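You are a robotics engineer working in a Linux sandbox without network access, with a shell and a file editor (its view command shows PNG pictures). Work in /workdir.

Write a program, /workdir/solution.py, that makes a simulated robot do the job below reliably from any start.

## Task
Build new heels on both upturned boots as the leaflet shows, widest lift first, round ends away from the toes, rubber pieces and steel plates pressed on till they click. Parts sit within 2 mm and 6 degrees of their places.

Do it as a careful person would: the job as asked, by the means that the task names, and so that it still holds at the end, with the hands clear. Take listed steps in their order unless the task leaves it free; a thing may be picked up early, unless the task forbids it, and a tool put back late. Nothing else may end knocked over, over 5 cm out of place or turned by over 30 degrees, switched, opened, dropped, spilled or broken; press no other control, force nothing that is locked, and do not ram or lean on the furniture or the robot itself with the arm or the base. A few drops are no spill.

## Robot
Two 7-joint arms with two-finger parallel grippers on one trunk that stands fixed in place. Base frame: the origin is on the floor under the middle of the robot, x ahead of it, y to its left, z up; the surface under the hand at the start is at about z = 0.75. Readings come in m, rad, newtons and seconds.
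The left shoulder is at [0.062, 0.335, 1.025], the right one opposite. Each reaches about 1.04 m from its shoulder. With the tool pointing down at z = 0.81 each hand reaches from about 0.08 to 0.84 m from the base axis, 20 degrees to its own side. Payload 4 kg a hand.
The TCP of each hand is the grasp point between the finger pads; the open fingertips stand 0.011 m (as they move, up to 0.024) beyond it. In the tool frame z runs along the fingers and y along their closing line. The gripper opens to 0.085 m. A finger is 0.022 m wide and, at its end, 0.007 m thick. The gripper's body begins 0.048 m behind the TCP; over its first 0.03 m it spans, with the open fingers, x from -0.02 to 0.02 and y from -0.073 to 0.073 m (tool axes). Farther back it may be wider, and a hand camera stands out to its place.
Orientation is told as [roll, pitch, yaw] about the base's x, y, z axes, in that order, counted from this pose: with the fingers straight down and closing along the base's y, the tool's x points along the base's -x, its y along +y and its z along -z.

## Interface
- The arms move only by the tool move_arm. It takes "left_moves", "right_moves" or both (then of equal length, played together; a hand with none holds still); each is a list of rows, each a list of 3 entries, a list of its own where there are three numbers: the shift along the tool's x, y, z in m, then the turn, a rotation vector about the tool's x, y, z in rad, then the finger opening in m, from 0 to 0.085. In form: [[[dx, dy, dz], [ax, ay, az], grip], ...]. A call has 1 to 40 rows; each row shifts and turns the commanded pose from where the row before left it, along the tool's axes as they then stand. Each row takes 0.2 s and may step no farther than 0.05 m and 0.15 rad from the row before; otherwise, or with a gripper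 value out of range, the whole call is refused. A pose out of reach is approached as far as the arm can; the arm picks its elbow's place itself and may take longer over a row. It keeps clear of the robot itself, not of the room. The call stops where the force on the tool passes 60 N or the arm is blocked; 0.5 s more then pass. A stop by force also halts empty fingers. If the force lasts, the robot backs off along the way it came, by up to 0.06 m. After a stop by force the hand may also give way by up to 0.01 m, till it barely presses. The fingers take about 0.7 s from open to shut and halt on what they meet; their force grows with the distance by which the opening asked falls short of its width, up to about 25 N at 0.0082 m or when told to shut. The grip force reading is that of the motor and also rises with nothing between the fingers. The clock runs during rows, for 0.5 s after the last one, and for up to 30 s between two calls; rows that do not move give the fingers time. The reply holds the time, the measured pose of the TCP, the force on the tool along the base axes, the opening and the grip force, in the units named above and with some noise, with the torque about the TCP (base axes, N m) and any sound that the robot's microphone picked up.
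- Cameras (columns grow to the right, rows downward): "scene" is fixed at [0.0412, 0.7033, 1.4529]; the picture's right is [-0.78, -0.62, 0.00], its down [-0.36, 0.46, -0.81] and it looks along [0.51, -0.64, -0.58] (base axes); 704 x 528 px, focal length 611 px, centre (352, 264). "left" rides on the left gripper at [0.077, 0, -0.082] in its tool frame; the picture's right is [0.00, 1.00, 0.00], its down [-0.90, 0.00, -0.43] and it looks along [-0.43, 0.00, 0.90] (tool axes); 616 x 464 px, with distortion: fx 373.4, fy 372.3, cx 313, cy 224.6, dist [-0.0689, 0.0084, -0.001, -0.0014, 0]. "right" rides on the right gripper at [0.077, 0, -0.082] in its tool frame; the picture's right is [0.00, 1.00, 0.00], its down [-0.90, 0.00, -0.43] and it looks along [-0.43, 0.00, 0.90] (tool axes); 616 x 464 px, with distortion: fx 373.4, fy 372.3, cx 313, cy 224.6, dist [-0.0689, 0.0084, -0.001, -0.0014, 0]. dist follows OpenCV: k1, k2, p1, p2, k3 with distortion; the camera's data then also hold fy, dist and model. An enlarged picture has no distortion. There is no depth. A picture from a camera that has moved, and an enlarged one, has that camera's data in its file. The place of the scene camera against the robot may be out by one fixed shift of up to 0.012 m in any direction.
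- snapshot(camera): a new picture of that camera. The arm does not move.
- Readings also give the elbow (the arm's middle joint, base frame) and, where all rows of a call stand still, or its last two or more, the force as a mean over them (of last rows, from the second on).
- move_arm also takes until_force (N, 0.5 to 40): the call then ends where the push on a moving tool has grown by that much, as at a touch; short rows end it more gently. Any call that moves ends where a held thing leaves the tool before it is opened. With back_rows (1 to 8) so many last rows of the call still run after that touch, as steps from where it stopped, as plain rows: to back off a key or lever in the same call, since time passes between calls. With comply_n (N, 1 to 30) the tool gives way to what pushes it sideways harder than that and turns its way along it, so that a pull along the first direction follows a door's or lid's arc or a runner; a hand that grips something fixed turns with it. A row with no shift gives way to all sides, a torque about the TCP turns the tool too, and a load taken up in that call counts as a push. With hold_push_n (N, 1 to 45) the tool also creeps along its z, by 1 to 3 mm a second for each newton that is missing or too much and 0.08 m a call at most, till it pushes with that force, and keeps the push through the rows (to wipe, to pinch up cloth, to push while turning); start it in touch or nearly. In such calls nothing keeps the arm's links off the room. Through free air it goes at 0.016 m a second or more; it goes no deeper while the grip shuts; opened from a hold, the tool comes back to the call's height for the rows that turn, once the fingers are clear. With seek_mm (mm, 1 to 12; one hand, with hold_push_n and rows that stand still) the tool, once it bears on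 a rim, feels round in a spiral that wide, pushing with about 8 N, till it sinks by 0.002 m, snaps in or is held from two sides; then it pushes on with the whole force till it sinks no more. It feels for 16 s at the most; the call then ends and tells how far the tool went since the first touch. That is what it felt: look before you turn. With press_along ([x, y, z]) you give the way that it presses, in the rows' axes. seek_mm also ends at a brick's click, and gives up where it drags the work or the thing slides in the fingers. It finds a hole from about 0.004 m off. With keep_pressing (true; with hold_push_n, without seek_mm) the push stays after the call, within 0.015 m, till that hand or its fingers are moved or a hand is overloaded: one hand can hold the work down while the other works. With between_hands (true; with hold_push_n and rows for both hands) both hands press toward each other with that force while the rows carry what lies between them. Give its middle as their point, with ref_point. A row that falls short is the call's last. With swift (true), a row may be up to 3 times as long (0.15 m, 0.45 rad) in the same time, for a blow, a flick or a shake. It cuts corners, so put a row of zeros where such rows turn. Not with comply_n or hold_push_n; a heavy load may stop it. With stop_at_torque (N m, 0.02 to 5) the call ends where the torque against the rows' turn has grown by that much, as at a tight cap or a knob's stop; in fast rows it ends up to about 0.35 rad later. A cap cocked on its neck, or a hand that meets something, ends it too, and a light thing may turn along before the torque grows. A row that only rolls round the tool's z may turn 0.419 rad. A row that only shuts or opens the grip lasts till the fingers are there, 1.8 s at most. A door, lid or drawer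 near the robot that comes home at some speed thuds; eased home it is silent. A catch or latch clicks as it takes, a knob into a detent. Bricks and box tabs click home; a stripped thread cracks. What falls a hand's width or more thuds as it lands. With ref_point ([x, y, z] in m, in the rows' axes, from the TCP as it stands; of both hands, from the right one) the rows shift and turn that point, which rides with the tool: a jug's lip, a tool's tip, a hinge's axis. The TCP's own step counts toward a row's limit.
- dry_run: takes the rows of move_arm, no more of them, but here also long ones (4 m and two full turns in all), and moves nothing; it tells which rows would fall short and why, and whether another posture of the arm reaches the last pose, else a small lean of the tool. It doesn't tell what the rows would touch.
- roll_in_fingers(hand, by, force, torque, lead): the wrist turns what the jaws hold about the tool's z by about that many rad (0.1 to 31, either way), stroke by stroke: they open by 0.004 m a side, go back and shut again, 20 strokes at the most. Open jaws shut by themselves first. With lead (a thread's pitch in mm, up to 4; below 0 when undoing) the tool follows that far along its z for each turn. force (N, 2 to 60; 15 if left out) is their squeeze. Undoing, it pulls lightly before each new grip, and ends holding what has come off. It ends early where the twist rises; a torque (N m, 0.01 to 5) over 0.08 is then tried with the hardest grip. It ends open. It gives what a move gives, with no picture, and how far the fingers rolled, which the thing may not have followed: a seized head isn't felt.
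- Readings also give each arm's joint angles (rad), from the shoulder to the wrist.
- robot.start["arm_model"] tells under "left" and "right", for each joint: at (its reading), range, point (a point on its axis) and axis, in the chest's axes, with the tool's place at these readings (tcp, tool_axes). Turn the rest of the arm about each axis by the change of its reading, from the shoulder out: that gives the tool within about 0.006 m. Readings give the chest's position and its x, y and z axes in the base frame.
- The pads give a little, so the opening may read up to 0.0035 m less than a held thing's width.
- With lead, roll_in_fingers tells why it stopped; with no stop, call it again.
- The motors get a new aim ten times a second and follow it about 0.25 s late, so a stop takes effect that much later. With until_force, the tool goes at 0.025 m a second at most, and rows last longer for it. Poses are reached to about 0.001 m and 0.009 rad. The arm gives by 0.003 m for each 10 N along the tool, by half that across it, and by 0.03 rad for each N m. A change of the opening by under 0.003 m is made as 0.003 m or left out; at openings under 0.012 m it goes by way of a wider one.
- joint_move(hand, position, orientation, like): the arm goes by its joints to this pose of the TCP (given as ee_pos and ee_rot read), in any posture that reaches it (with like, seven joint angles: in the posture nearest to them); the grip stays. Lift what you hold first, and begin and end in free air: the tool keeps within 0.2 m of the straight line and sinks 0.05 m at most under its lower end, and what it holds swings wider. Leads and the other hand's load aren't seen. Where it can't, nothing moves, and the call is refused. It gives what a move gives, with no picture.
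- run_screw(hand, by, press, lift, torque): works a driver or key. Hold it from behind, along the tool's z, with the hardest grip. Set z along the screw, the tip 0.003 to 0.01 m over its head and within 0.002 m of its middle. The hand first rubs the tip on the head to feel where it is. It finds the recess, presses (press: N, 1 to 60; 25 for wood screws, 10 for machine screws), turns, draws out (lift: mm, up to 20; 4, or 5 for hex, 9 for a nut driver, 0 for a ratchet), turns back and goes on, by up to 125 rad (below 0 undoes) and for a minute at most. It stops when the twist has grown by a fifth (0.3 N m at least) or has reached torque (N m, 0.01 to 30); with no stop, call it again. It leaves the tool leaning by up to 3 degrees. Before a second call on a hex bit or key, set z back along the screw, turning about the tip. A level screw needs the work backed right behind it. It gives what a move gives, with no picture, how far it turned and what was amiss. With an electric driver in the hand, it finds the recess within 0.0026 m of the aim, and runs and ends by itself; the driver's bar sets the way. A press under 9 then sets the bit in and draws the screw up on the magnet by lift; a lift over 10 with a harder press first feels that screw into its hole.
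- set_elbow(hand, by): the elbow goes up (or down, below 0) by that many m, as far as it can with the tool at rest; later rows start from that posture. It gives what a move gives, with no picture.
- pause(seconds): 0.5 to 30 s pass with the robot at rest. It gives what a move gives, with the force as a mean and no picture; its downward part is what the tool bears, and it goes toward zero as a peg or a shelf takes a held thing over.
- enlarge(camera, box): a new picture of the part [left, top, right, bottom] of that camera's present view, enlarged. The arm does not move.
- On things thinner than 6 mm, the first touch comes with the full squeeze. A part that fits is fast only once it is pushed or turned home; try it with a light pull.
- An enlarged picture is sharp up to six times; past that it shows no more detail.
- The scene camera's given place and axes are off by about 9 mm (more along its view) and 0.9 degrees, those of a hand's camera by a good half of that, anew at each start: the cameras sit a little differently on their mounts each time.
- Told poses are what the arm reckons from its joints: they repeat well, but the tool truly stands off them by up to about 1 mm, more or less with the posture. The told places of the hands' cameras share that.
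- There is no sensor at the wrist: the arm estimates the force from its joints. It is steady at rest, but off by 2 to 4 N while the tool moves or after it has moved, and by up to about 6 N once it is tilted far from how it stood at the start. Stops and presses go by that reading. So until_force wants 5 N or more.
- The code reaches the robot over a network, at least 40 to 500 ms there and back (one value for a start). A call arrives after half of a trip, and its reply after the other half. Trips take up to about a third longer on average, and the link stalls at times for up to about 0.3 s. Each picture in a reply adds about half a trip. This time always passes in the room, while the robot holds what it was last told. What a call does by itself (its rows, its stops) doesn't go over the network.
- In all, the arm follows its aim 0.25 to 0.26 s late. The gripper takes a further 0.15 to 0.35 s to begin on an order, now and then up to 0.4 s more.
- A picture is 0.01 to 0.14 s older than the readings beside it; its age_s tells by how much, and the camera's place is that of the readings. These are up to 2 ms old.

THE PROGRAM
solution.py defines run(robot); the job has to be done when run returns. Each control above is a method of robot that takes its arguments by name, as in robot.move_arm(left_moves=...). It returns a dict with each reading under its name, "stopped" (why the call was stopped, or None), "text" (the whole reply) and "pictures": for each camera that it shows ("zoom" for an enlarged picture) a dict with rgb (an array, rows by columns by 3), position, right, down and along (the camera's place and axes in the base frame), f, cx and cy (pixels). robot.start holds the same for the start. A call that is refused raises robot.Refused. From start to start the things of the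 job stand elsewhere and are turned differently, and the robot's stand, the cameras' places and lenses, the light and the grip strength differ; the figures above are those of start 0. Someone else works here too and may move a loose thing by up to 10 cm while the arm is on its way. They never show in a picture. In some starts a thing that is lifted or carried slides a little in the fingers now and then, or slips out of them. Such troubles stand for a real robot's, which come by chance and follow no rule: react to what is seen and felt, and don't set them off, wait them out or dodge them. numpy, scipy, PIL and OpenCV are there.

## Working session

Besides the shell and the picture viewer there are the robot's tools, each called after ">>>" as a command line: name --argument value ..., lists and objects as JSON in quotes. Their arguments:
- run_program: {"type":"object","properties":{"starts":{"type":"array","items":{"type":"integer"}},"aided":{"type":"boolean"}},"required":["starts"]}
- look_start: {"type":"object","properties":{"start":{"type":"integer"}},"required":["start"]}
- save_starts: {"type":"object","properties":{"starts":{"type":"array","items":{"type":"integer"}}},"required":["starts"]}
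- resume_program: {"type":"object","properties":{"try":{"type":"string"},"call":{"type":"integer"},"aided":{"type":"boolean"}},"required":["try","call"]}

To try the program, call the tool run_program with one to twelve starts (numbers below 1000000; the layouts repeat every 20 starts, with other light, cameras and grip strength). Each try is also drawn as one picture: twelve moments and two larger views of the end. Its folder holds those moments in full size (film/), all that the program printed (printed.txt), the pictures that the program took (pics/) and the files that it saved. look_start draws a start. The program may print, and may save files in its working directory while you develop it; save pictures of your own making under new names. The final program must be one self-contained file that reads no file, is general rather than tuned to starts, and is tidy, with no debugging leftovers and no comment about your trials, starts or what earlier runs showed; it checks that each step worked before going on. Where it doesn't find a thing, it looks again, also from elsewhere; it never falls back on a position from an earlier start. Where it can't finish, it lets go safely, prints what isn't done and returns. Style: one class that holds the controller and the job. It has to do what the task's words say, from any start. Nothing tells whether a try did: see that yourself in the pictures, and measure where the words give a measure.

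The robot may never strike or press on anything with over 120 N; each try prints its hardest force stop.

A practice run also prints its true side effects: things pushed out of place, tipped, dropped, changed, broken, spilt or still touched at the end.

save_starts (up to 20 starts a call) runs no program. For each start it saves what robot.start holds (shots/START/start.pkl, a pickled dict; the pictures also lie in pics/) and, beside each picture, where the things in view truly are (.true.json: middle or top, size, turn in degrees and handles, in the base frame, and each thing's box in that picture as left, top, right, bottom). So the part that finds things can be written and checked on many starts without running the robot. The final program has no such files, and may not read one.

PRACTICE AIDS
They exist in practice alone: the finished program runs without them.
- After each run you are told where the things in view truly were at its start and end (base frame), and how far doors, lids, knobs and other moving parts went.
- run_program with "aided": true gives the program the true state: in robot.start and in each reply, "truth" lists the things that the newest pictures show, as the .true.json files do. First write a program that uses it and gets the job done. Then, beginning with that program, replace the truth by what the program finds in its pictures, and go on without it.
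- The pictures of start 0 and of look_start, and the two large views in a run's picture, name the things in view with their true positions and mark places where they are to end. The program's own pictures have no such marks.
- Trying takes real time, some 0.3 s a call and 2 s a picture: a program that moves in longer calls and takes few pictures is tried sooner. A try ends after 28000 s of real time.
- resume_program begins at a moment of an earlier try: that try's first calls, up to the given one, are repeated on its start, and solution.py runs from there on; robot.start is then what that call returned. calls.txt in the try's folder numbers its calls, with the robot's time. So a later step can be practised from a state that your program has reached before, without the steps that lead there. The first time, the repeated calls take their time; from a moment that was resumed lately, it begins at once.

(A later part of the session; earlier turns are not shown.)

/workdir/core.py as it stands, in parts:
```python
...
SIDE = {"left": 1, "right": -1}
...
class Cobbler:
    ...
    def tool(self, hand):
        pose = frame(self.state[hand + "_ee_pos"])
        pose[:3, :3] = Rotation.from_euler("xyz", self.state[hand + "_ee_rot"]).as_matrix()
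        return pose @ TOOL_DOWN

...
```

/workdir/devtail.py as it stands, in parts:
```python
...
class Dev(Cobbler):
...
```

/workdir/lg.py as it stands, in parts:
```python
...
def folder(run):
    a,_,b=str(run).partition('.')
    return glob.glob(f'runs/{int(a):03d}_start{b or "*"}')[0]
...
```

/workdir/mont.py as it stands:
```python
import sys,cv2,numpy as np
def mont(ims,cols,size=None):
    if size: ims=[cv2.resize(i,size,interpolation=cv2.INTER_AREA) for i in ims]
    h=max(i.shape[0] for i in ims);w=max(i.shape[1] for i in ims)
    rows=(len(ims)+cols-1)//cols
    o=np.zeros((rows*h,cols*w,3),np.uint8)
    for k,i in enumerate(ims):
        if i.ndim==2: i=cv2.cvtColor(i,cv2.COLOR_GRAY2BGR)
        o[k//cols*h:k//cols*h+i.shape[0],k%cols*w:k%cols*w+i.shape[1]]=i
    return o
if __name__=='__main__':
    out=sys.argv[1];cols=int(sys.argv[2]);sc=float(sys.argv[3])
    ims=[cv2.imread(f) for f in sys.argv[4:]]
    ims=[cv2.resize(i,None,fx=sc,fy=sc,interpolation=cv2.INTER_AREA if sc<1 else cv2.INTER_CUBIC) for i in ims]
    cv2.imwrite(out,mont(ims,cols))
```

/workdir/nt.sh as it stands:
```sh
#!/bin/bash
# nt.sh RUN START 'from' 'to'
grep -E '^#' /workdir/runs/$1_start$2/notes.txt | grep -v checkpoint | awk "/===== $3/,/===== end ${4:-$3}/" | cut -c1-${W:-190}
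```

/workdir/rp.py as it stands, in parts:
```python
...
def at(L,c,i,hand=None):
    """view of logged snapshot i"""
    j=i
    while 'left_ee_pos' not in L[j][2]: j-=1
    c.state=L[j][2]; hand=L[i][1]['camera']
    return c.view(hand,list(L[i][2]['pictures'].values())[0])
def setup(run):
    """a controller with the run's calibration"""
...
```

```bash
cd /workdir && ./nt.sh 017 5012 'left steel' | head -36; echo; ./nt.sh 017 5007 'left steel' | head -60
```

```text
#485 ===== left steel plate
#485 grasp 0.0020 0 <647.4 298.0 792.2 | 0.0 0.0 -89.7>
#488 measured left steel plate q0.91 s1.00 c0.94 <661.0 299.2 776.2 | 0.0 -0.0 0.4>
#488 located <94.9 169.2 -180.3 | 0.0 0.0 -0.0>
#488 grasp 0.0020 0 <646.1 297.8 792.2 | 0.0 0.0 -89.6>
#492 before grip steel plate q0.94 s1.00 c0.77 <660.6 298.8 774.4 | -0.0 -0.0 0.6> <-0.4 0.1 0.0 | 0.0 0.0 0.2>
#493 gripped 0.0183 0.0187 <-0.2 14.5 -19.2 | 0.4 -0.1 90.1>
#496 held left steel plate q0.90 s1.00 c0.76 <659.9 299.1 805.3 | -0.8 -0.6 0.9> <0.3 14.0 -19.2 | 0.4 -0.1 90.3> 0.0008
#496 pins [1.21 1.04]
#497 DROPPED at row 1 4 <-67.9 169.5 -101.9 | 179.7 0.3 90.2>
#498 TROUBLE dropped
#504    TRUTH left steel plate ([-16.0, 168.0, 4.0], -88, 32)
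#504 search left <553.4 297.8 769.3 | 0.0 0.0 -179.3> steel plate q0.91 s1.00 c0.89 <564.8 293.5 770.4 | 27.0 -30.6 -9.1> steel plate q0.85 s1.00 c0.90 <566.7 297.2 758.7 | 0.8 16.4 2.0> ste
#504 grasp 0.0020 0 <554.0 296.9 783.2 | 0.0 0.0 -99.1>
#507 measured left steel plate q0.68 s1.00 c0.90 <567.0 298.8 769.0 | 0.0 0.0 5.9>
#510 joint left
#510 leaning left steel plate q0.87 s1.00 c0.93 <565.6 297.3 759.8 | -5.1 17.3 0.2> steel plate q0.81 s1.00 c0.92 <565.1 297.8 760.4 | 1.3 27.7 2.5> steel plate q0.81 s1.00 c0.93 <565.4 297.
#510 located <-0.5 169.3 -193.9 | -5.1 17.3 -0.2>
#510 grasp 0.0020 0 <550.3 297.0 783.2 | 0.0 0.0 -89.8>
#515 before grip steel plate q0.77 s1.00 c0.85 <565.8 295.0 758.9 | -5.3 17.2 -0.4> <0.1 -1.6 0.0 | -0.0 0.0 -0.6>
#516 gripped 0.0041 0.0190 <1.2 15.5 -23.7 | -5.4 17.3 89.5>
#516 TROUBLE the fingers did not close well on the left steel plate
#518 grasp 0.0020 0 <550.3 297.0 783.2 | 0.0 0.0 90.2>
#521    TRUTH left steel plate ([3.0, 169.0, 70.0], 90, 89)
#521 measured left
#524    TRUTH left steel plate ([4.0, 214.0, 71.0], 90, 90)
#524 joint left
#524 leaning left
#527    TRUTH left steel plate ([-34.0, 189.0, 241.0], -180, 89)
#527 search left steel plate q0.70 s1.00 c0.98 <468.2 293.5 944.7 | 4.1 2.9 -2.5> steel plate q0.66 s1.00 c0.96 <481.0 299.9 946.1 | 0.3 3.8 0.0> steel plate q0.67 s0.74 c0.94 <468.4 314.6 9
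#530    TRUTH left steel plate ([-20.0, 220.0, 241.0], 180, 90)
#530 search left <556.4 377.2 769.3 | 0.0 0.0 -91.3> <456.4 374.3 769.3 | 0.0 0.0 -92.3> steel plate q0.76 s0.62 c0.92 <545.3 370.2 776.0 | 4.3 -45.5 -98.0> steel plate q0.90 s0.79 c0.33 <45
#530 grasp 0.0020 0 <545.8 371.6 789.5 | 0.0 0.0 85.1>
#533    TRUTH left steel plate ([13.0, 240.0, 83.0], 85, 89)
#533 measured left
#536    TRUTH left steel plate ([17.0, 285.0, 82.0], 85, 89)

#555 ===== left steel plate
#555 grasp 0.0020 0 <497.4 245.9 791.9 | 0.0 0.0 -90.2>
#558 measured left steel plate q0.92 s1.00 c0.97 <511.8 248.2 774.2 | 0.0 -0.0 -0.2>
#558 located <93.2 172.1 -180.3 | 0.0 0.0 0.3>
#558 grasp 0.0020 0 <496.9 247.5 791.9 | 0.0 0.0 -90.2>
#562 before grip steel plate q0.92 s1.00 c0.89 <511.9 247.5 773.2 | 0.0 -0.0 0.0> <0.1 -0.3 0.0 | 0.0 0.0 0.2>
#563 gripped 0.0189 0.0187 <0.7 15.0 -19.6 | -0.1 0.2 90.3>
#566 held left steel plate q0.90 s1.00 c0.81 <511.9 249.4 805.3 | 0.8 -0.6 0.4> <1.2 15.1 -19.6 | -0.1 0.2 90.7> 0.0007
#566 pins [2.15 1.35]
#567 DROPPED at row 7 8 <-104.9 71.2 -100.5 | 179.9 0.0 90.2>
#568 TROUBLE dropped
#574    TRUTH left steel plate ([-82.0, 67.0, 4.0], -91, 180)
#574 search left <334.1 143.3 768.7 | 0.0 0.0 176.9> steel plate q0.91 s1.00 c0.99 <319.7 143.5 769.7 | -0.4 0.8 178.2> steel plate q0.92 s1.00 c0.99 <319.7 143.4 767.8 | -0.3 0.8 178.2> ste
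#574 grasp 0.0020 0 <334.7 143.0 788.6 | 0.0 0.0 88.2>
#577 measured left steel plate q0.94 s1.00 c0.98 <319.7 141.9 763.7 | 0.0 -0.0 178.2>
#580 joint left steel plate q0.99 s1.00 c0.98 <319.6 142.2 763.4 | 0.0 -0.0 178.2> steel plate q0.99 s1.00 c0.98 <319.6 142.3 763.3 | 0.0 -0.0 178.2>
#580 located <-98.1 65.3 -189.6 | 0.0 -0.0 178.7>
#580 grasp 0.0020 0 <334.5 141.8 784.1 | 0.0 0.0 88.2>
#585 before grip steel plate q0.98 s1.00 c0.90 <319.6 142.7 762.9 | -0.0 -0.0 178.4> <-0.0 -0.2 0.0 | 0.0 0.0 0.1>
#586 gripped 0.0189 0.0187 <0.2 14.3 -20.4 | 0.0 -0.3 90.1>
#589    TRUTH left steel plate ([-83.0, 67.0, 34.0], -91, 180)
#589 held left steel plate q0.93 s1.00 c0.88 <319.0 142.9 791.1 | -1.1 -0.0 179.8> <-0.0 15.0 -20.4 | 0.0 -0.3 91.5> -0.0002
#589 pins [13.58 26.25]
#592    TRUTH left steel plate ([80.0, 170.0, 35.0], 89, 180)
#592 held left steel plate q0.87 s1.00 c0.75 <513.3 245.4 792.2 | -1.9 -0.8 -1.7> <-0.0 15.3 -20.4 | 0.0 -0.3 90.1> -0.0002
#596 put back <-0.5 -0.2 0.5 | -0.0 -0.2 -0.1>
#598 grasp 0.0020 0 <497.4 245.9 791.9 | 0.0 0.0 -90.2>
#601    TRUTH left steel plate ([79.0, 169.0, 14.0], 90, 180)
#601 measured left steel plate q0.92 s1.00 c0.95 <511.9 246.3 774.3 | 0.0 -0.0 0.1>
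#601 located <93.3 170.1 -180.3 | 0.0 0.0 0.6>
#601 grasp 0.0020 0 <497.0 245.4 791.9 | 0.0 0.0 -89.9>
#605 before grip steel plate q0.91 s1.00 c0.91 <511.7 245.6 773.0 | 0.0 -0.0 0.2> <-0.2 -0.2 0.0 | 0.0 0.0 0.1>
#606 gripped 0.0189 0.0187 <0.1 14.9 -19.0 | 0.1 -0.1 90.0>
#609    TRUTH left steel plate ([80.0, 168.0, 45.0], 90, 178)
#609 held left steel plate q0.80 s1.00 c0.80 <511.9 247.4 806.4 | 1.2 -0.7 0.4> <0.7 15.1 -19.0 | 0.1 -0.1 90.2> 0.0012
#609 pins [8.10 15.84]
#612    TRUTH left steel plate ([80.0, 169.0, 35.0], 180, 177)
#612 held left steel plate q0.90 s1.00 c0.95 <498.9 260.9 790.5 | -2.8 -0.7 89.8> <0.3 15.1 -19.0 | 0.1 -0.1 90.3> 0.0012
#616 put back <0.4 -0.1 -0.4 | -0.0 -0.3 -0.1>
#618 grasp 0.0020 0 <497.4 245.9 793.4 | 0.0 0.0 -0.2>
#619 unwinding left [0.96 0.56 1.35 1.41 -0.55 1.59 -2.80] [0.20 0.30 0.00 1.60 0.00 1.20 2.51]
#620 unwound left [0.03 0.34 -0.23 1.38 0.07 1.44 2.89]  [-0.6, 2.4, 0.0]
#623    TRUTH left steel plate ([81.0, 170.0, 14.0], 180, 180)
#623 measured left steel plate q0.87 s1.00 c0.98 <497.3 260.8 773.0 | -0.0 0.0 89.6>
#626 joint left steel plate q0.92 s1.00 c0.98 <497.5 261.2 773.2 | -0.0 0.0 88.9> steel plate q0.92 s1.00 c0.98 <497.5 261.2 773.2 | -0.0 0.0 88.9>
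#626 located <78.8 185.7 -179.8 | -0.0 0.0 89.4>
#629 gripped 0.0459 0.0465 <5.9 0.2 -8.6 | 0.3 -63.0 -0.5>
#632 tipping <292.2 127.7 783.5 | -179.9 -72.8 -91.5> None
#637    TRUTH left steel plate ([-124.0, 46.0, 4.0], 178, 32)
#637 search left <293.1 119.1 768.7 | 0.0 0.0 -93.5> steel plate q1.00 s1.00 c0.97 <291.3 107.0 761.2 | -1.9 31.4 -93.8> steel plate q0.70 s1.00 c0.92 <216.2 300.4 767.2 | 1.0 3.7 -0.1> stee
#637 grasp 0.0020 -2 <291.6 113.6 782.0 | 0.0 0.0 87.2>
#640 measured left
#643 joint left steel plate q0.85 s1.00 c0.99 <291.5 105.8 762.9 | -0.0 0.0 -92.2>
#643 leaning left steel plate q0.94 s1.00 c0.99 <291.6 106.9 759.2 | 0.9 36.0 -92.1> steel plate q0.89 s1.00 c1.00 <291.4 106.0 761.4 | 2.0 14.4 -92.6> steel plate q0.88 s1.00 c0.99 <291.5 1
#643 located <-125.8 29.7 -193.7 | 0.9 36.0 -91.6>
#643 grasp 0.0020 -2 <291.9 113.5 780.9 | 0.0 0.0 87.4>
#648 before grip steel plate q0.92 s1.00 c0.98 <291.8 107.5 758.3 | 0.4 36.0 -92.9> <0.2 0.2 0.0 | -0.0 0.0 -0.7>
#649 gripped 0.0465 0.0465 <-6.2 0.2 -21.7 | 0.2 35.9 179.6>
#652    TRUTH left steel plate ([-125.0, 46.0, 35.0], 178, 33)
#652 held left steel plate q0.87 s1.00 c0.92 <291.2 106.6 790.4 | 0.4 25.1 -93.1> <-7.7 0.6 -19.3 | 0.2 24.9 179.4> 0.0061
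```

```bash
cd /workdir && ./nt.sh 017 5003 'right steel' | head -60 | tail -50; echo; ./nt.sh 017 5006 'right steel' | tail -n +10 | head -100
```

```text
#739 TROUBLE dropped
#745    TRUTH right steel plate ([-46.0, 76.0, 4.0], -65, 32)
#745 search right <524.4 -173.0 769.4 | 0.0 0.0 -154.2> steel plate q1.00 s1.00 c0.94 <536.2 -168.2 759.6 | -13.9 22.2 17.2> steel plate q0.75 s1.00 c0.91 <536.4 -167.2 759.7 | 2.5 11.1 25.5
#745 grasp 0.0020 -9 <523.2 -177.4 784.9 | -0.0 34.4 -72.8>
#748 measured right
#751 joint right
#751 leaning right steel plate q0.85 s1.00 c0.98 <535.5 -167.9 759.8 | -7.0 28.4 21.0> steel plate q0.85 s1.00 c0.98 <535.5 -168.0 759.8 | -7.3 28.5 20.9> steel plate q0.85 s1.00 c0.98 <535.
#751 located <-31.1 -70.7 -194.3 | -7.0 28.4 21.4>
#751 grasp 0.0018 -9 <523.3 -177.5 784.9 | -0.0 34.4 -69.0>
#756 before grip steel plate q0.77 s1.00 c0.89 <535.9 -168.3 757.1 | -7.0 28.5 21.2> <0.3 -0.2 0.0 | -0.0 0.0 0.1>
#757 gripped 0.0089 0.0183 <10.3 14.4 -23.7 | -44.4 23.3 73.2>
#757 TROUBLE the fingers did not close well on the right steel plate
#759 grasp 0.0018 -8 <523.3 -177.5 784.9 | -0.0 34.4 -69.0>
#762    TRUTH right steel plate ([-46.0, 76.0, 9.0], -70, 90)
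#762 measured right
#765 joint right
#765 leaning right
#768 search right <524.8 -174.8 769.4 | 0.0 0.0 -158.0> steel plate q0.68 s1.00 c0.54 <532.4 -173.4 766.4 | -32.5 12.1 15.0>
#768 grasp 0.0020 0 <518.2 -179.2 788.0 | 0.0 0.0 -75.0>
#771 measured right
#774 joint right
#774 leaning right
#774 drag [524.82 -174.76 769.40] [-0.92 0.38 0.00] 0.0020 <524.8 -174.8 793.6 | 0.0 0.0 45.0>
#776 touched <-0.8 -0.3 -7.7 | -0.4 -0.1 -0.1> [-0.20 0.30 0.40]
#777 dragged <17.9 43.5 10.6 | 0.3 -0.2 0.0> [5.20 -2.50 6.10] None
#778 TROUBLE the right steel plate had to be drawn into the open
#781 unwinding right [1.15 0.58 1.34 1.39 -0.56 1.60 -2.22] [0.39 0.30 0.00 1.60 0.00 1.20 -2.81]
#782 unwound right [0.41 0.34 0.03 1.36 -0.02 1.44 -2.74] -0.5, 0.7, -1.9]
#785    TRUTH right steel plate ([-55.0, 80.0, 4.0], -81, 32)
#785 search right <515.6 -176.9 769.4 | 0.0 0.0 -170.0> steel plate q0.98 s1.00 c0.87 <527.5 -174.5 757.5 | -0.0 26.8 9.3> steel plate q0.83 s1.00 c0.87 <527.9 -174.4 758.6 | 3.4 18.8 10.7> 
#785 grasp 0.0015 -17 <511.8 -177.1 780.9 | 0.0 51.6 -170.7>
#786 TROUBLE the right hand did not reach its aim
#791 search right <515.8 -177.4 769.4 | 0.0 0.0 -170.1> steel plate q0.96 s1.00 c0.87 <527.7 -175.0 756.9 | 0.4 27.0 9.4> steel plate q0.83 s1.00 c0.88 <528.0 -174.9 758.4 | 3.8 18.8 10.8>
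#791 grasp 0.0013 -17 <512.0 -177.6 780.9 | -0.0 51.6 -170.7>
#792 TROUBLE the right hand did not reach its aim
#795 unwinding right [-0.17 -0.16 -0.62 2.30 0.99 0.20 -1.24] [0.34 0.30 0.00 1.60 0.00 1.20 -0.35]
#796 unwound right [-0.17 -0.16 -0.62 2.30 0.99 0.20 -1.24]  0.3, -2.4]
#799 search right <515.5 -176.8 769.4 | 0.0 0.0 -170.5> steel plate q1.00 s1.00 c0.87 <527.7 -174.5 757.7 | 0.1 21.2 9.4> steel plate q1.00 s1.00 c0.87 <527.7 -174.5 757.9 | -0.0 21.3 9.3>
#799 grasp 0.0020 0 <512.8 -176.9 782.8 | 0.0 0.0 -80.6>
#802 measured right
#805 joint right
#805 leaning right steel plate q0.98 s1.00 c0.86 <527.4 -174.6 758.6 | 0.5 33.9 9.5> steel plate q0.98 s1.00 c0.86 <527.6 -174.7 758.7 | 0.1 32.3 9.3> steel plate q0.96 s1.00 c0.86 <527.6 -1
#805 located <-39.1 -77.4 -195.5 | 0.5 33.9 9.8>
#805 grasp 0.0017 -17 <511.6 -177.1 780.9 | 0.0 51.6 -170.8>
#806 TROUBLE the right hand did not reach its aim
#808 grasp 0.0017 -16 <511.6 -177.1 780.9 | 0.0 51.6 -170.8>
#809 unwinding right [-0.84 0.60 -2.00 2.28 1.55 1.14 -1.71] [0.34 0.30 0.00 1.60 0.00 1.20 -0.34]
#810 unwound right [-0.14 -0.15 -0.60 2.29 0.92 0.21 -1.16] , 0.6, -4.1]
#811 TROUBLE the right hand did not reach its aim
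#813 grasp 0.0017 -12 <511.6 -177.1 780.9 | 0.0 51.6 -170.8>

#568 DROPPED at row 5 8 <-104.8 -72.2 -101.8 | -179.8 0.2 -89.8>
#569 TROUBLE dropped
#573 unwinding right [1.18 0.50 1.17 1.39 -0.46 1.55 -1.62] [0.49 0.30 0.00 1.60 0.00 1.20 -1.93]
#574 unwound right [0.51 0.34 0.05 1.36 -0.02 1.44 -2.03] 0.6, -1.8, -1.0]
#577    TRUTH right steel plate ([-111.0, 153.0, 7.0], -79, 42)
#577 search right <456.7 -205.2 768.1 | 0.0 0.0 -159.4> steel plate q0.87 s1.00 c0.86 <467.5 -202.3 776.9 | 17.6 -29.3 1.2> steel plate q0.68 s1.00 c0.86 <264.6 -96.9 765.6 | -2.6 1.5 85.7>
#577 grasp 0.0014 -2 <464.3 -201.3 786.8 | 0.0 0.0 -170.0>
#580 measured right
#583 joint right
#583 leaning right steel plate q0.78 s1.00 c0.80 <469.3 -202.8 772.8 | 17.8 -6.5 8.3> steel plate q0.72 s1.00 c0.89 <469.2 -203.4 773.5 | 18.1 -15.9 5.4>
#583 located <-96.3 -154.9 -179.9 | 17.8 -6.5 8.8>
#583 grasp 0.0020 0 <454.8 -203.9 790.9 | 0.0 0.0 98.3>
#588 before grip []
#588 TROUBLE the right steel plate is no longer between the fingers
#590 grasp 0.0020 0 <454.8 -203.9 790.9 | 0.0 0.0 -81.7>
#593 measured right
#596 joint right
#596 leaning right steel plate q0.92 s1.00 c0.81 <466.8 -202.1 780.7 | 20.7 -36.1 -2.1> steel plate q0.91 s1.00 c0.81 <466.8 -202.1 780.9 | 20.9 -36.2 -2.3> steel plate q0.72 s1.00 c0.80 <46
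#596 located <-98.8 -154.2 -172.0 | 20.7 -36.1 -1.6>
#596 grasp 0.0020 -1 <464.3 -200.8 789.8 | 0.0 0.0 -169.5>
#601 before grip steel plate q0.83 s1.00 c0.87 <467.4 -202.3 780.1 | 16.8 -37.8 4.3> <5.6 0.9 -0.0 | 0.0 0.0 5.4>
#601 TROUBLE the right steel plate is no longer between the fingers
#603 grasp 0.0020 0 <464.3 -200.8 789.8 | 0.0 0.0 -169.5>
#606 measured right
#609 joint right
#609 leaning right steel plate q0.89 s1.00 c0.67 <466.1 -205.0 777.9 | 23.9 -37.6 -5.1>
#609 located <-99.5 -157.1 -174.8 | 23.9 -37.6 -4.7>
#609 grasp 0.0006 0 <463.7 -203.4 786.2 | 0.0 0.0 -170.0>
#614 before grip []
#614 TROUBLE the right steel plate is no longer between the fingers
#616 grasp 0.0006 0 <463.7 -203.4 786.2 | 0.0 0.0 10.0>
#619 measured right
#622 joint right
#622 leaning right steel plate q0.98 s1.00 c0.96 <464.9 -203.2 778.7 | 23.2 -37.2 -3.6> steel plate q0.98 s1.00 c0.96 <465.2 -202.9 778.3 | 21.7 -35.3 -2.2> steel plate q0.97 s1.00 c0.96 <46
#622 located <-100.7 -155.3 -174.0 | 23.2 -37.2 -3.2>
#622 grasp 0.0016 0 <462.5 -201.6 787.1 | 0.0 0.0 10.8>
#627 before grip steel plate q0.96 s1.00 c0.96 <464.9 -203.1 778.1 | 23.1 -37.2 -3.6> <-0.3 0.0 -0.0 | 0.0 0.0 0.1>
#628 gripped 0.0040 0.0454 <0.9 2.2 -14.1 | 24.0 -36.8 -14.9>
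#628 TROUBLE the fingers did not close well on the right steel plate
#630 grasp 0.0016 -2 <462.5 -201.6 787.1 | 0.0 0.0 -169.2>
#633    TRUTH right steel plate ([-133.0, 160.0, 9.0], 11, 90)
#633 measured right
#636 joint right
#636 leaning right
#639 search right <435.4 -211.8 768.1 | 0.0 0.0 -78.5> steel plate q0.75 s1.00 c0.45 <433.2 -219.3 763.1 | 28.7 15.9 -71.4> steel plate q0.75 s1.00 c0.98 <366.1 -233.2 766.2 | 0.1 3.5 -0.6> 
#639 grasp 0.0020 -8 <434.3 -202.9 787.8 | -0.0 34.4 18.6>
#642 measured right
#645 joint right
#645 leaning right
#645 drag [435.41 -211.82 768.14] [0.92 -0.38 0.00] 0.0020 <435.4 -211.8 792.4 | 0.0 0.0 0.0>
#647 touched <1.1 0.0 -8.6 | 0.2 0.2 -0.2> [-0.70 -1.50 0.50]
#648 dragged <-46.1 -18.9 9.8 | 0.1 0.0 -0.3> [-3.10 -2.20 7.50] None
#649 TROUBLE the right steel plate had to be drawn into the open
#654    TRUTH right steel plate ([-129.0, 174.0, 4.0], 26, 180)
#654 search right <440.1 -225.3 768.1 | 0.0 0.0 -64.6> steel plate q1.00 s1.00 c0.97 <444.1 -236.5 763.8 | 1.0 -1.2 -64.0> steel plate q1.00 s1.00 c0.97 <444.0 -236.5 763.5 | 0.9 -1.1 -64.0>
#654 grasp 0.0020 -1 <441.7 -231.5 781.3 | 0.0 0.0 116.0>
#657 measured right steel plate q0.98 s1.00 c0.97 <443.6 -236.9 760.7 | 0.0 -0.0 -64.8>
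#660 joint right steel plate q0.94 s1.00 c0.98 <443.4 -237.9 762.1 | -0.0 -0.0 -64.5> steel plate q0.94 s1.00 c0.98 <443.4 -237.9 762.1 | -0.0 -0.0 -64.4>
#660 located <-122.0 -190.2 -190.6 | -0.0 -0.0 -64.0>
#660 grasp 0.0020 -2 <441.0 -232.8 780.1 | 0.0 0.0 115.5>
#665 before grip steel plate q1.00 s1.00 c0.97 <443.9 -237.1 762.4 | -0.0 -0.1 -65.0> <-0.8 0.8 0.0 | 0.0 0.0 -0.6>
#666 gripped 0.0464 0.0465 <-4.5 -1.0 -18.7 | -0.1 -0.0 179.5>
#669    TRUTH right steel plate ([-131.0, 174.0, 34.0], 26, 180)
#669 held right steel plate q0.97 s1.00 c0.97 <440.1 -235.7 790.9 | 0.4 -0.9 -65.4> <-3.5 1.1 -18.7 | -0.1 -0.0 179.1> -0.0011
#669 pins [15.03 18.13]
#672    TRUTH right steel plate ([81.0, 168.0, 35.0], 91, 180)
#672 held right steel plate q0.93 s1.00 c0.96 <662.7 -217.6 791.9 | 0.4 2.4 -0.1> <-4.0 0.7 -18.7 | -0.1 -0.0 179.4> -0.0011
#675 put back <0.7 -0.2 -0.2 | 0.1 -0.0 -0.1>
#677 grasp 0.0020 0 <646.6 -218.5 791.3 | 0.0 0.0 89.5>
#680    TRUTH right steel plate ([81.0, 169.0, 14.0], 90, 180)
#680 measured right steel plate q0.96 s1.00 c0.90 <661.5 -220.7 775.6 | -0.0 0.0 -0.7>
#680 located <95.9 -169.6 -180.6 | 0.0 0.0 -0.3>
#680 grasp 0.0020 0 <646.5 -218.8 791.3 | 0.0 0.0 89.3>
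#685 before grip steel plate q0.91 s1.00 c0.71 <661.5 -219.7 773.4 | -0.0 -0.0 -0.3> <0.1 0.3 0.0 | 0.0 0.0 0.4>
#686 gripped 0.0184 0.0186 <0.8 -15.0 -18.7 | 0.5 -0.2 -89.2>
#689    TRUTH right steel plate ([80.0, 169.0, 44.0], 89, 179)
#689 held right steel plate q0.97 s1.00 c0.66 <660.6 -218.4 801.7 | 1.1 0.1 -2.6> <0.3 -13.9 -18.7 | 0.5 -0.2 -91.5> 0.0016
#689 pins [6.11 23.93]
#692    TRUTH right steel plate ([79.0, 169.0, 34.0], -179, 179)
#692 held right steel plate q0.90 s1.00 c0.91 <646.9 -204.0 791.7 | 3.9 0.2 91.2> <-0.8 -14.0 -18.7 | 0.5 -0.2 -90.1> 0.0016
#695 put back <0.3 -0.7 0.6 | -0.4 -0.2 0.2>
#697 grasp 0.0020 0 <646.6 -218.5 792.8 | 0.0 0.0 179.5>
#700    TRUTH right steel plate ([79.0, 168.0, 14.0], 180, 180)
#700 measured right steel plate q0.89 s1.00 c0.96 <644.5 -203.0 769.0 | 0.0 -0.0 89.4>
#703 joint right
#703 leaning right
#706 search right <632.9 -214.7 768.1 | 0.0 0.0 -145.7> <661.9 -214.6 768.1 | 0.0 0.0 153.0> steel plate q1.00 s1.00 c0.93 <646.0 -202.3 772.3 | 0.8 -0.7 89.3> steel plate q1.00 s1.00 c0.93 
#706 grasp 0.0020 0 <645.8 -217.2 792.7 | 0.0 0.0 179.3>
#709 measured right steel plate q0.91 s1.00 c0.94 <644.9 -202.9 769.3 | 0.0 -0.0 89.4>
#712 joint right steel plate q0.85 s1.00 c0.94 <645.5 -203.1 770.4 | 0.0 -0.0 89.3> steel plate q0.85 s1.00 c0.94 <645.4 -203.1 770.3 | 0.0 -0.0 89.3>
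#712 leaning right steel plate q0.85 s1.00 c0.95 <645.3 -203.0 769.5 | 2.4 0.2 89.4> steel plate q0.80 s1.00 c0.94 <646.7 -203.2 773.3 | 0.0 -4.1 89.3>
#712 located <79.8 -153.8 -182.3 | 0.0 -0.0 89.7>
#715 gripped 0.0461 0.0465 <0.4 -0.3 -19.4 | 0.8 63.0 -179.3>
#717 unwinding right [-0.72 1.11 -1.24 1.05 -0.08 1.32 1.48] [0.18 0.30 0.00 1.60 0.00 1.20 0.90]
#718 unwound right [-0.57 0.92 -0.68 1.05 -0.58 1.43 1.77] .5, -3.4, -0.1]
#720 tipping <441.0 -101.3 768.4 | 179.1 73.0 -91.9> None
#725    TRUTH right steel plate ([-125.0, 40.0, 4.0], 175, 32)
#725 search right <442.4 -93.5 768.1 | 0.0 0.0 -95.8> steel plate q1.00 s1.00 c0.95 <441.3 -103.8 765.3 | 3.3 34.0 -93.4> steel plate q0.68 s1.00 c0.94 <367.3 184.1 766.6 | 3.8 -1.5 -1.9> st
#725 grasp 0.0020 -2 <441.9 -97.2 785.9 | 0.0 0.0 84.7>
#728 measured right
```

```bash
cd /workdir && python3 lg.py 17.5012 504,507,510,515,521,527 1.0
```

```text
(no output)
```

View /workdir/v/a.jpg

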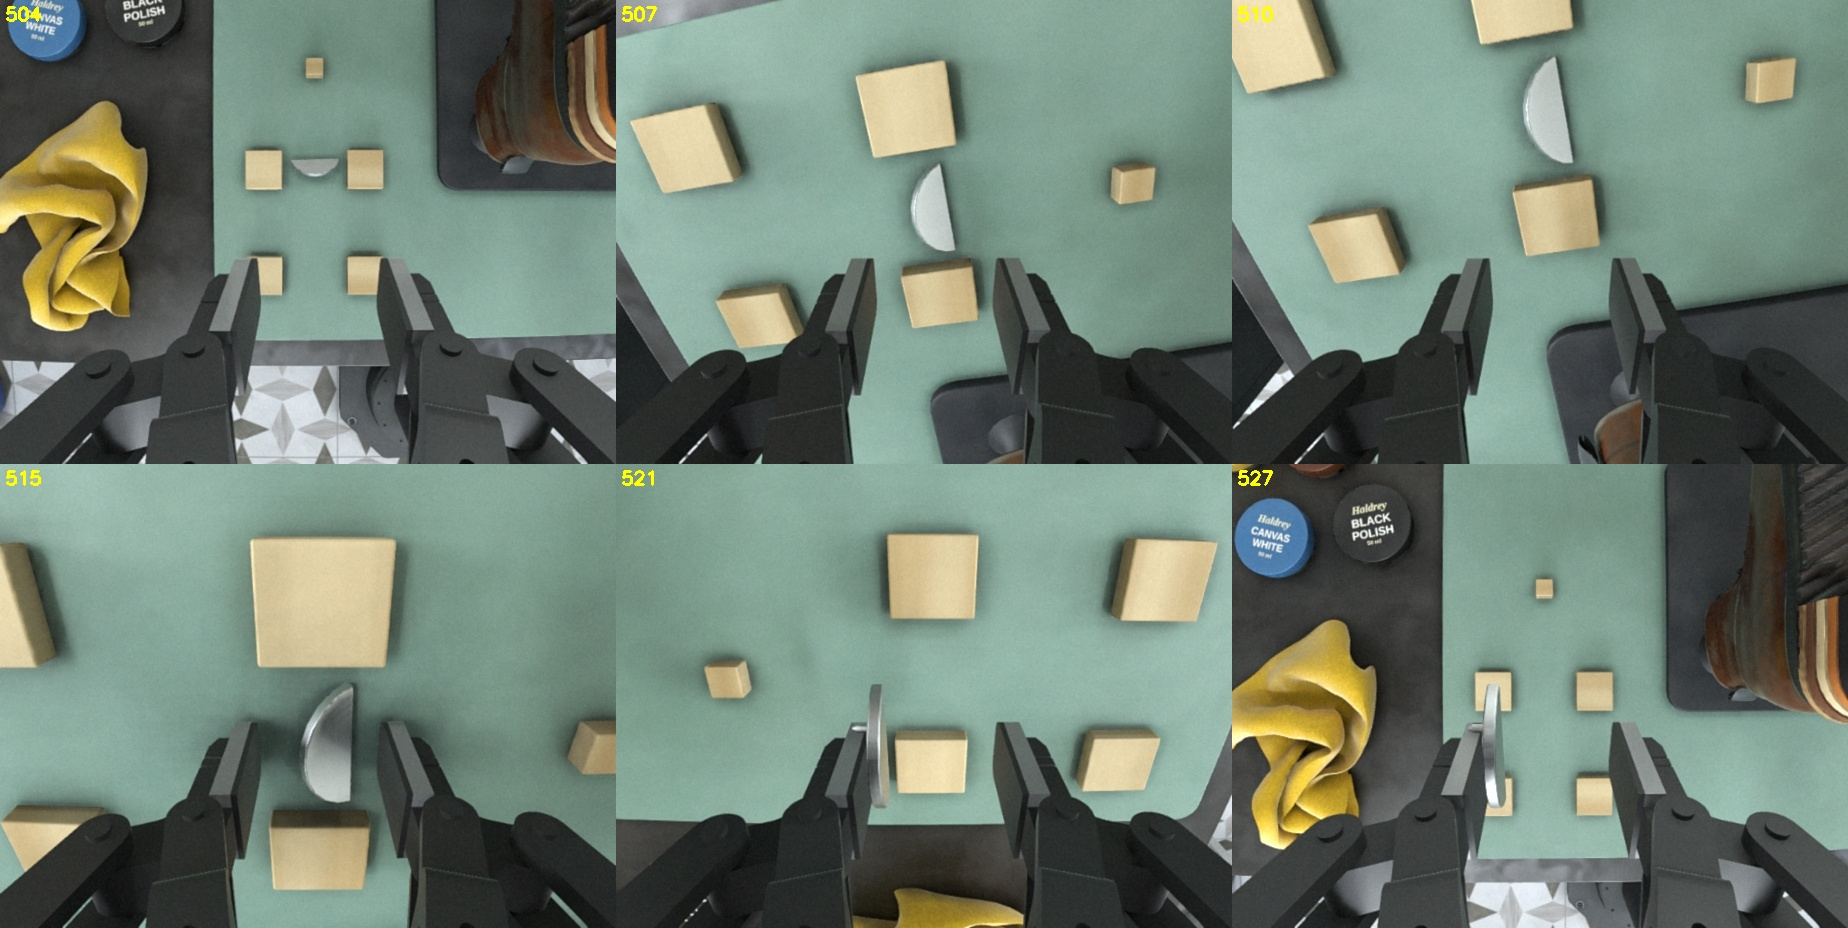

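```bash
cd /workdir && cat rp.py; grep -l dry_run *.py; grep -h dry_run runs/*/calls.txt | head -3; for s in 5001 5002 5003 5006 5007 5012; do grep -c 'left the tool' runs/017_start$s/notes.txt; done; ./nt.sh 017 5012 'left medium' | grep -B12 -A12 'left the tool' | cut -c1-170; ./nt.sh 017 5006 'left steel' | grep -B22 -A22 'left the tool' | cut -c1-170
```

```text
import sys,pickle
from lg import load,folder,pics
exec(open('core.py').read()+open('devtail.py').read())
class End(Exception): pass
class Replay:
    Refused=RuntimeError
    def __init__(s,L,stop=None): s.L=L; s.start=L[0][2]; s.n=0; s.stop=stop or len(L)-1
    def __getattr__(s,k):
        def call(**a):
            if s.n>=s.stop: raise End()
            s.n+=1
            if s.L[s.n][0]!=k: print('DIVERGED at',s.n,k,s.L[s.n][0]); raise End()
            return s.L[s.n][2]
        return call
def at(L,c,i,hand=None):
    """view of logged snapshot i"""
    j=i
    while 'left_ee_pos' not in L[j][2]: j-=1
    c.state=L[j][2]; hand=L[i][1]['camera']
    return c.view(hand,list(L[i][2]['pictures'].values())[0])
def setup(run):
    """a controller with the run's calibration"""
    import glob,re
    L=load(run); c=Dev(Replay(L))
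    for h in SIDE: c.view(h,L[0][2]['pictures'][h])
    cks=sorted(glob.glob(folder(run)+'/ck*.pkl'))
    if cks:
        ck=pickle.load(open(cks[0],'rb')); c.mount=ck['mount']; c.calibrated=ck['calibrated']; c.seat=ck['seat']; c.place=ck['place']; c.home=ck['home']
        return L,c
    for l in open(folder(run)+'/notes.txt'):
        m=re.match(r'#\d+ calibrated (\w+) \[(.*?)\]',l)
        if m:
            v=np.array(m[2].split(),float)/1000; c.mount[m[1]]=c.mount[m[1]]@frame(v[:3],v[3:6]); c.calibrated.add(m[1])
    return L,c
def draw(c,view,piece,pose,sc=2,col=(0,0,255),im=None):
    if im is None: im=cv2.resize(cv2.cvtColor(view.rgb.astype(np.uint8),cv2.COLOR_RGB2BGR),None,fx=sc,fy=sc,interpolation=cv2.INTER_CUBIC)
    for u in c.project(view,apply(pose,piece.points)): cv2.circle(im,tuple(np.round((u+.5)*sc-.5).astype(int).tolist()),1,col,-1)
    return im
_out=sys.stdout
1
0
1
1
0
1
#132 search left <457.7 189.0 769.3 | 0.0 0.0 -89.0> medium lift q0.98 s1.00 c0.96 <452.0 187.8 766.4 | 4.2 -0.4 0.7> medium lift q0.98 s1.00 c0.96 <451.9 187.8 766.5 | 4
#132 grasp 0.0020 -2 <454.7 188.2 778.8 | 0.0 0.0 -89.3>
#135 measured left medium lift q0.86 s1.00 c0.91 <451.0 189.3 766.4 | 0.0 -0.0 0.5>
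#138 joint left medium lift q0.92 s1.00 c0.91 <450.7 189.5 766.6 | 0.0 -0.0 0.7> medium lift q0.92 s1.00 c0.91 <450.7 189.5 766.6 | 0.0 -0.0 0.7>
#138 located <-116.3 62.3 -169.1 | 0.0 -0.0 0.2>
#138 grasp 0.0020 -2 <453.4 189.5 779.1 | 0.0 0.0 -89.3>
#143 before grip medium lift q1.00 s1.00 c0.84 <450.7 189.9 766.4 | -0.0 -0.1 0.6> <0.1 0.5 0.0 | 0.0 0.0 -0.1>
#144 gripped 0.0624 0.0625 <-0.4 -2.7 -12.4 | 0.2 0.2 89.9>
#147    TRUTH left medium lift ([-114.0, 60.0, 33.0], -90, 0)
#147 held left medium lift q0.98 s1.00 c0.76 <449.3 189.4 796.0 | -0.5 -0.1 0.8> <0.3 -3.8 -12.6 | -0.3 0.1 90.0> -0.0005
#147 tread 0.0015406609
#147 TROUBLE the left medium lift lies badly in the fingers
#149 TROUBLE the left hand was stopped on its way: stopped in row 6 (left hand): the held thing left the tool; the commanded pose is now the measured one
#155    TRUTH left medium lift ([-126.0, 73.0, 3.0], -90, 0)
#155 search left <444.7 201.2 769.3 | 0.0 0.0 -92.9> medium lift q0.98 s1.00 c0.97 <438.4 200.5 766.0 | 3.0 2.8 0.3> medium lift q0.96 s1.00 c0.97 <438.5 200.5 766.6 | 3.
#155 grasp 0.0020 -2 <440.9 200.8 777.2 | 0.0 0.0 -89.7>
#158 measured left medium lift q0.79 s1.00 c0.94 <437.7 202.1 766.1 | 0.0 -0.0 0.3>
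#161 joint left medium lift q0.87 s1.00 c0.94 <437.3 202.3 766.1 | 0.0 -0.1 0.4> medium lift q0.87 s1.00 c0.94 <437.3 202.3 766.1 | 0.0 -0.1 0.4>
#161 located <-129.6 75.2 -169.6 | 0.0 -0.1 -0.0>
#161 grasp 0.0020 -2 <440.0 202.3 778.5 | 0.0 0.0 -89.6>
#166 before grip medium lift q1.00 s1.00 c0.85 <437.3 202.5 766.3 | -0.0 -0.1 0.4> <0.1 0.0 -0.0 | 0.0 0.0 -0.0>
#167 gripped 0.0620 0.0625 <-0.1 -2.3 -13.0 | 0.0 -0.2 90.1>
#170    TRUTH left medium lift ([-128.0, 73.0, 33.0], -90, 0)
#170 held left medium lift q0.98 s1.00 c0.77 <435.4 201.8 795.9 | -0.4 -0.3 0.8> <0.1 -3.8 -13.0 | -0.2 -0.3 90.4> -0.0007
#170 tread -0.009120941
#429 grasp 0.0020 0 <647.1 247.6 791.8 | 0.0 0.0 -89.9>
#432 measured left steel plate q0.94 s1.00 c0.95 <661.0 248.9 774.4 | 0.0 -0.0 0.5>
#432 located <95.3 169.9 -180.3 | 0.0 0.0 0.0>
#432 grasp 0.0020 0 <646.1 247.8 791.8 | 0.0 0.0 -89.5>
#437 before grip steel plate q0.96 s1.00 c0.86 <660.7 248.2 772.9 | 0.0 -0.0 0.6> <-0.3 -0.0 0.0 | 0.0 0.0 0.1>
#438 gripped 0.0184 0.0187 <-0.7 14.6 -19.9 | 0.4 0.1 90.0>
#441 held left steel plate q0.87 s1.00 c0.75 <660.0 249.8 804.1 | -0.4 -0.1 1.4> <-0.6 14.0 -19.9 | 0.4 0.1 90.8> 0.0006
#441 pins [1.07 1.20]
#442 DROPPED at row 5 8 <-105.4 71.8 -101.0 | -179.8 0.3 90.2>
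#443 TROUBLE dropped
#449    TRUTH left steel plate ([-81.0, 126.0, 4.0], -84, 180)
#449 search left <484.7 202.2 768.4 | 0.0 0.0 -173.3> steel plate q0.92 s1.00 c0.98 <470.8 199.8 767.5 | 2.1 0.2 -174.0> steel plate q0.92 s1.00 c0.98 <470.8 200.0 766.3 
#449 grasp 0.0020 -2 <476.4 200.3 784.8 | 0.0 0.0 6.0>
#452 measured left steel plate q0.98 s1.00 c0.98 <470.0 200.2 764.1 | -0.0 0.0 -173.4>
#455 joint left steel plate q0.97 s1.00 c0.97 <470.4 200.2 763.4 | 0.0 0.0 -173.6> steel plate q0.97 s1.00 c0.97 <470.4 200.2 763.3 | 0.0 0.0 -173.6>
#455 located <-95.8 123.5 -189.4 | 0.0 0.0 -174.0>
#455 grasp 0.0020 -2 <475.9 200.8 781.6 | 0.0 0.0 6.4>
#460 before grip steel plate q0.96 s1.00 c0.99 <470.4 200.3 763.1 | 0.0 0.0 -173.2> <0.2 -0.1 0.0 | 0.0 0.0 0.4>
#461 gripped 0.0464 0.0465 <-6.1 -0.3 -19.0 | 0.0 -0.2 -179.7>
#464    TRUTH left steel plate ([-80.0, 125.0, 34.0], -84, 179)
#464 held left steel plate q0.93 s1.00 c0.98 <470.5 199.6 792.2 | -0.0 3.1 -173.5> <-6.0 -0.8 -19.0 | 0.0 -0.2 -179.9> -0.0013
#464 pins [28.48 18.37]
#465 TROUBLE the left hand was stopped on its way: stopped in row 7 (left hand): the held thing left the tool; the commanded pose is now the measured one
#471    TRUTH left steel plate ([-104.0, 60.0, 4.0], -118, 32)
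#471 search left <467.3 135.8 768.4 | 0.0 0.0 153.3> steel plate q0.95 s0.81 c0.99 <477.1 128.6 761.2 | 7.8 19.2 -25.4> steel plate q0.68 s1.00 c0.95 <292.8 187.4 766.7 |
#471 grasp 0.0020 -8 <468.7 133.3 782.5 | 0.0 34.4 152.0>
#474 measured left steel plate q0.77 s1.00 c0.97 <477.8 128.5 754.4 | -0.0 0.0 -28.2>
#475 TROUBLE the left hand did not reach its aim
#478 unwinding left [-0.96 0.70 -2.16 2.11 -2.07 -1.13 2.11] [0.45 0.30 0.00 1.60 0.00 1.20 0.10]
#479 unwound left [-0.11 -0.21 -0.39 2.12 -0.32 0.65 0.39] .3, -0.9]
#482 search left <466.0 135.3 768.4 | 0.0 0.0 150.3> steel plate q0.96 s1.00 c0.99 <476.4 128.3 761.6 | 8.0 15.5 -25.9> steel plate q0.81 s1.00 c0.99 <476.3 127.4 761.7 |
#482 grasp 0.0020 0 <462.9 135.4 784.1 | 0.0 0.0 -115.9>
#485 measured left steel plate q0.66 s1.00 c0.97 <474.1 124.7 755.1 | 0.0 0.0 -27.9>
#488 joint left steel plate q0.74 s1.00 c0.97 <475.6 127.6 755.0 | 0.0 -0.0 -27.9>
#488 leaning left steel plate q0.89 s1.00 c0.97 <475.2 130.5 758.1 | 0.0 34.7 -28.1> steel plate q0.84 s1.00 c0.98 <475.5 129.5 758.7 | -3.3 20.2 -29.4> steel plate q0.82
#488 located <-91.5 53.8 -194.6 | 0.0 34.7 -28.5>
#488 grasp 0.0020 -3 <469.3 133.6 780.1 | 0.0 0.0 -28.1>
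#498 before grip steel plate q0.66 s1.00 c0.66 <475.9 128.7 756.5 | 3.1 34.6 -22.6> <0.7 -1.3 0.0 | 0.0 0.0 4.5>
#499 gripped 0.0464 0.0465 <7.0 -1.2 -23.1 | 3.1 34.7 5.8>
#502    TRUTH left steel plate ([-105.0, 60.0, 33.0], -118, 32)
#502 held left steel plate q0.90 s1.00 c0.51 <476.2 129.3 785.6 | 1.6 31.6 -25.8> <6.5 -0.5 -22.8 | 1.4 34.8 2.8> 0.0052
#502 pins [1.57 1.19]
#503 unwinding left [-0.25 0.85 -1.66 1.33 0.88 1.79 2.44] [0.46 0.30 0.00 1.60 0.00 1.20 -3.03]
#504 unwound left [0.61 0.34 0.24 1.37 -0.08 1.44 -3.02] 0.8, -0.4]
#508    TRUTH left steel plate ([81.0, 171.0, 29.0], -86, 6)
```

```bash
cd /workdir && cat > t_rest.py <<'EOF'
exec(open('rp.py').read())
import re,glob
Dev.note=lambda *a:None
cases=[]
for st in (5001,5003,5006,5007,5012):
    L,c=setup('17.%d'%st)
    T=[l for l in open(folder('17.%d'%st)+'/notes.txt') if l[0]=='#']
    for k,l in enumerate(T):
        m=re.match(r'#(\d+) joint (\w+)',l)
        if not m: continue
        j=int(m[1]); hand=m[2]
        i=[int(x.split()[0][1:]) for x in T[:k] if ' measured ' in x][-1]
        cur=[x for x in T[:k] if '=====' in x][-1]
        if 'steel' not in cur: continue
        tr=[t for t in L[j][2]['truth'] if t['name'].startswith('steel') and (t['centre'][1]-(c.seat['left'][1,3]+c.seat['right'][1,3])/2)*SIDE[hand]>0]
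        if not tr or tr[0]['centre'][2]>0.78: continue
        v=[at(L,c,i),at(L,c,j)]
        if np.linalg.norm(v[0].tool[:2,3]-tr[0]['centre'][:2])>0.07: continue
        cases.append((st,i,j,hand,v,tr[0],{k:v for k,v in vars(c).items() if k not in('robot',)}))
pickle.dump(cases,open('/tmp/cases.pkl','wb'))
for x in cases: print(x[:4],x[5]['centre'],x[5]['yaw'],x[5]['tilt'])
EOF
python3 t_rest.py
```

```text
(5001, 632, 635, 'left') [0.457, 0.184, 0.769] -73.0 23
(5001, 680, 683, 'left') [0.42, 0.149, 0.763] 110.0 32
(5003, 528, 531, 'left') [0.46, 0.122, 0.767] -88.0 41
(5003, 542, 545, 'left') [0.466, 0.118, 0.766] -109.0 39
(5003, 551, 554, 'left') [0.466, 0.118, 0.766] -109.0 39
(5003, 595, 598, 'left') [0.618, 0.192, 0.763] 112.0 180
(5003, 641, 644, 'left') [0.647, 0.197, 0.773] -1.0 180
(5003, 660, 663, 'left') [0.442, 0.07, 0.763] -2.0 32
(5003, 675, 678, 'left') [0.442, 0.07, 0.763] -2.0 32
(5003, 688, 691, 'left') [0.442, 0.07, 0.763] -2.0 32
(5003, 701, 704, 'left') [0.442, 0.07, 0.763] -2.0 32
(5003, 748, 751, 'right') [0.521, -0.173, 0.763] -65.0 32
(5003, 762, 765, 'right') [0.521, -0.173, 0.768] -70.0 90
(5003, 771, 774, 'right') [0.521, -0.173, 0.768] -70.0 90
(5003, 802, 805, 'right') [0.512, -0.177, 0.763] -81.0 32
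(5006, 452, 455, 'left') [0.486, 0.203, 0.763] -84.0 180
(5006, 485, 488, 'left') [0.463, 0.137, 0.763] -118.0 32
(5006, 580, 583, 'right') [0.456, -0.202, 0.766] -79.0 42
(5006, 593, 596, 'right') [0.456, -0.202, 0.766] -79.0 42
(5006, 606, 609, 'right') [0.456, -0.202, 0.766] -79.0 42
(5006, 619, 622, 'right') [0.456, -0.202, 0.766] -79.0 42
(5006, 633, 636, 'right') [0.434, -0.209, 0.768] 11.0 90
(5006, 642, 645, 'right') [0.434, -0.209, 0.768] 11.0 90
(5006, 657, 660, 'right') [0.438, -0.223, 0.763] 26.0 180
(5006, 700, 703, 'right') [0.646, -0.217, 0.773] 180.0 180
(5006, 709, 712, 'right') [0.646, -0.217, 0.773] 180.0 180
(5006, 728, 731, 'right') [0.442, -0.089, 0.763] 175.0 32
(5007, 577, 580, 'left') [0.335, 0.143, 0.763] -91.0 180
(5007, 623, 626, 'left') [0.498, 0.246, 0.773] 180.0 180
(5007, 640, 643, 'left') [0.293, 0.122, 0.763] 178.0 32
(5012, 507, 510, 'left') [0.551, 0.296, 0.763] -88.0 32
(5012, 1758, 1761, 'right') [0.584, -0.164, 0.763] -91.0 32
```

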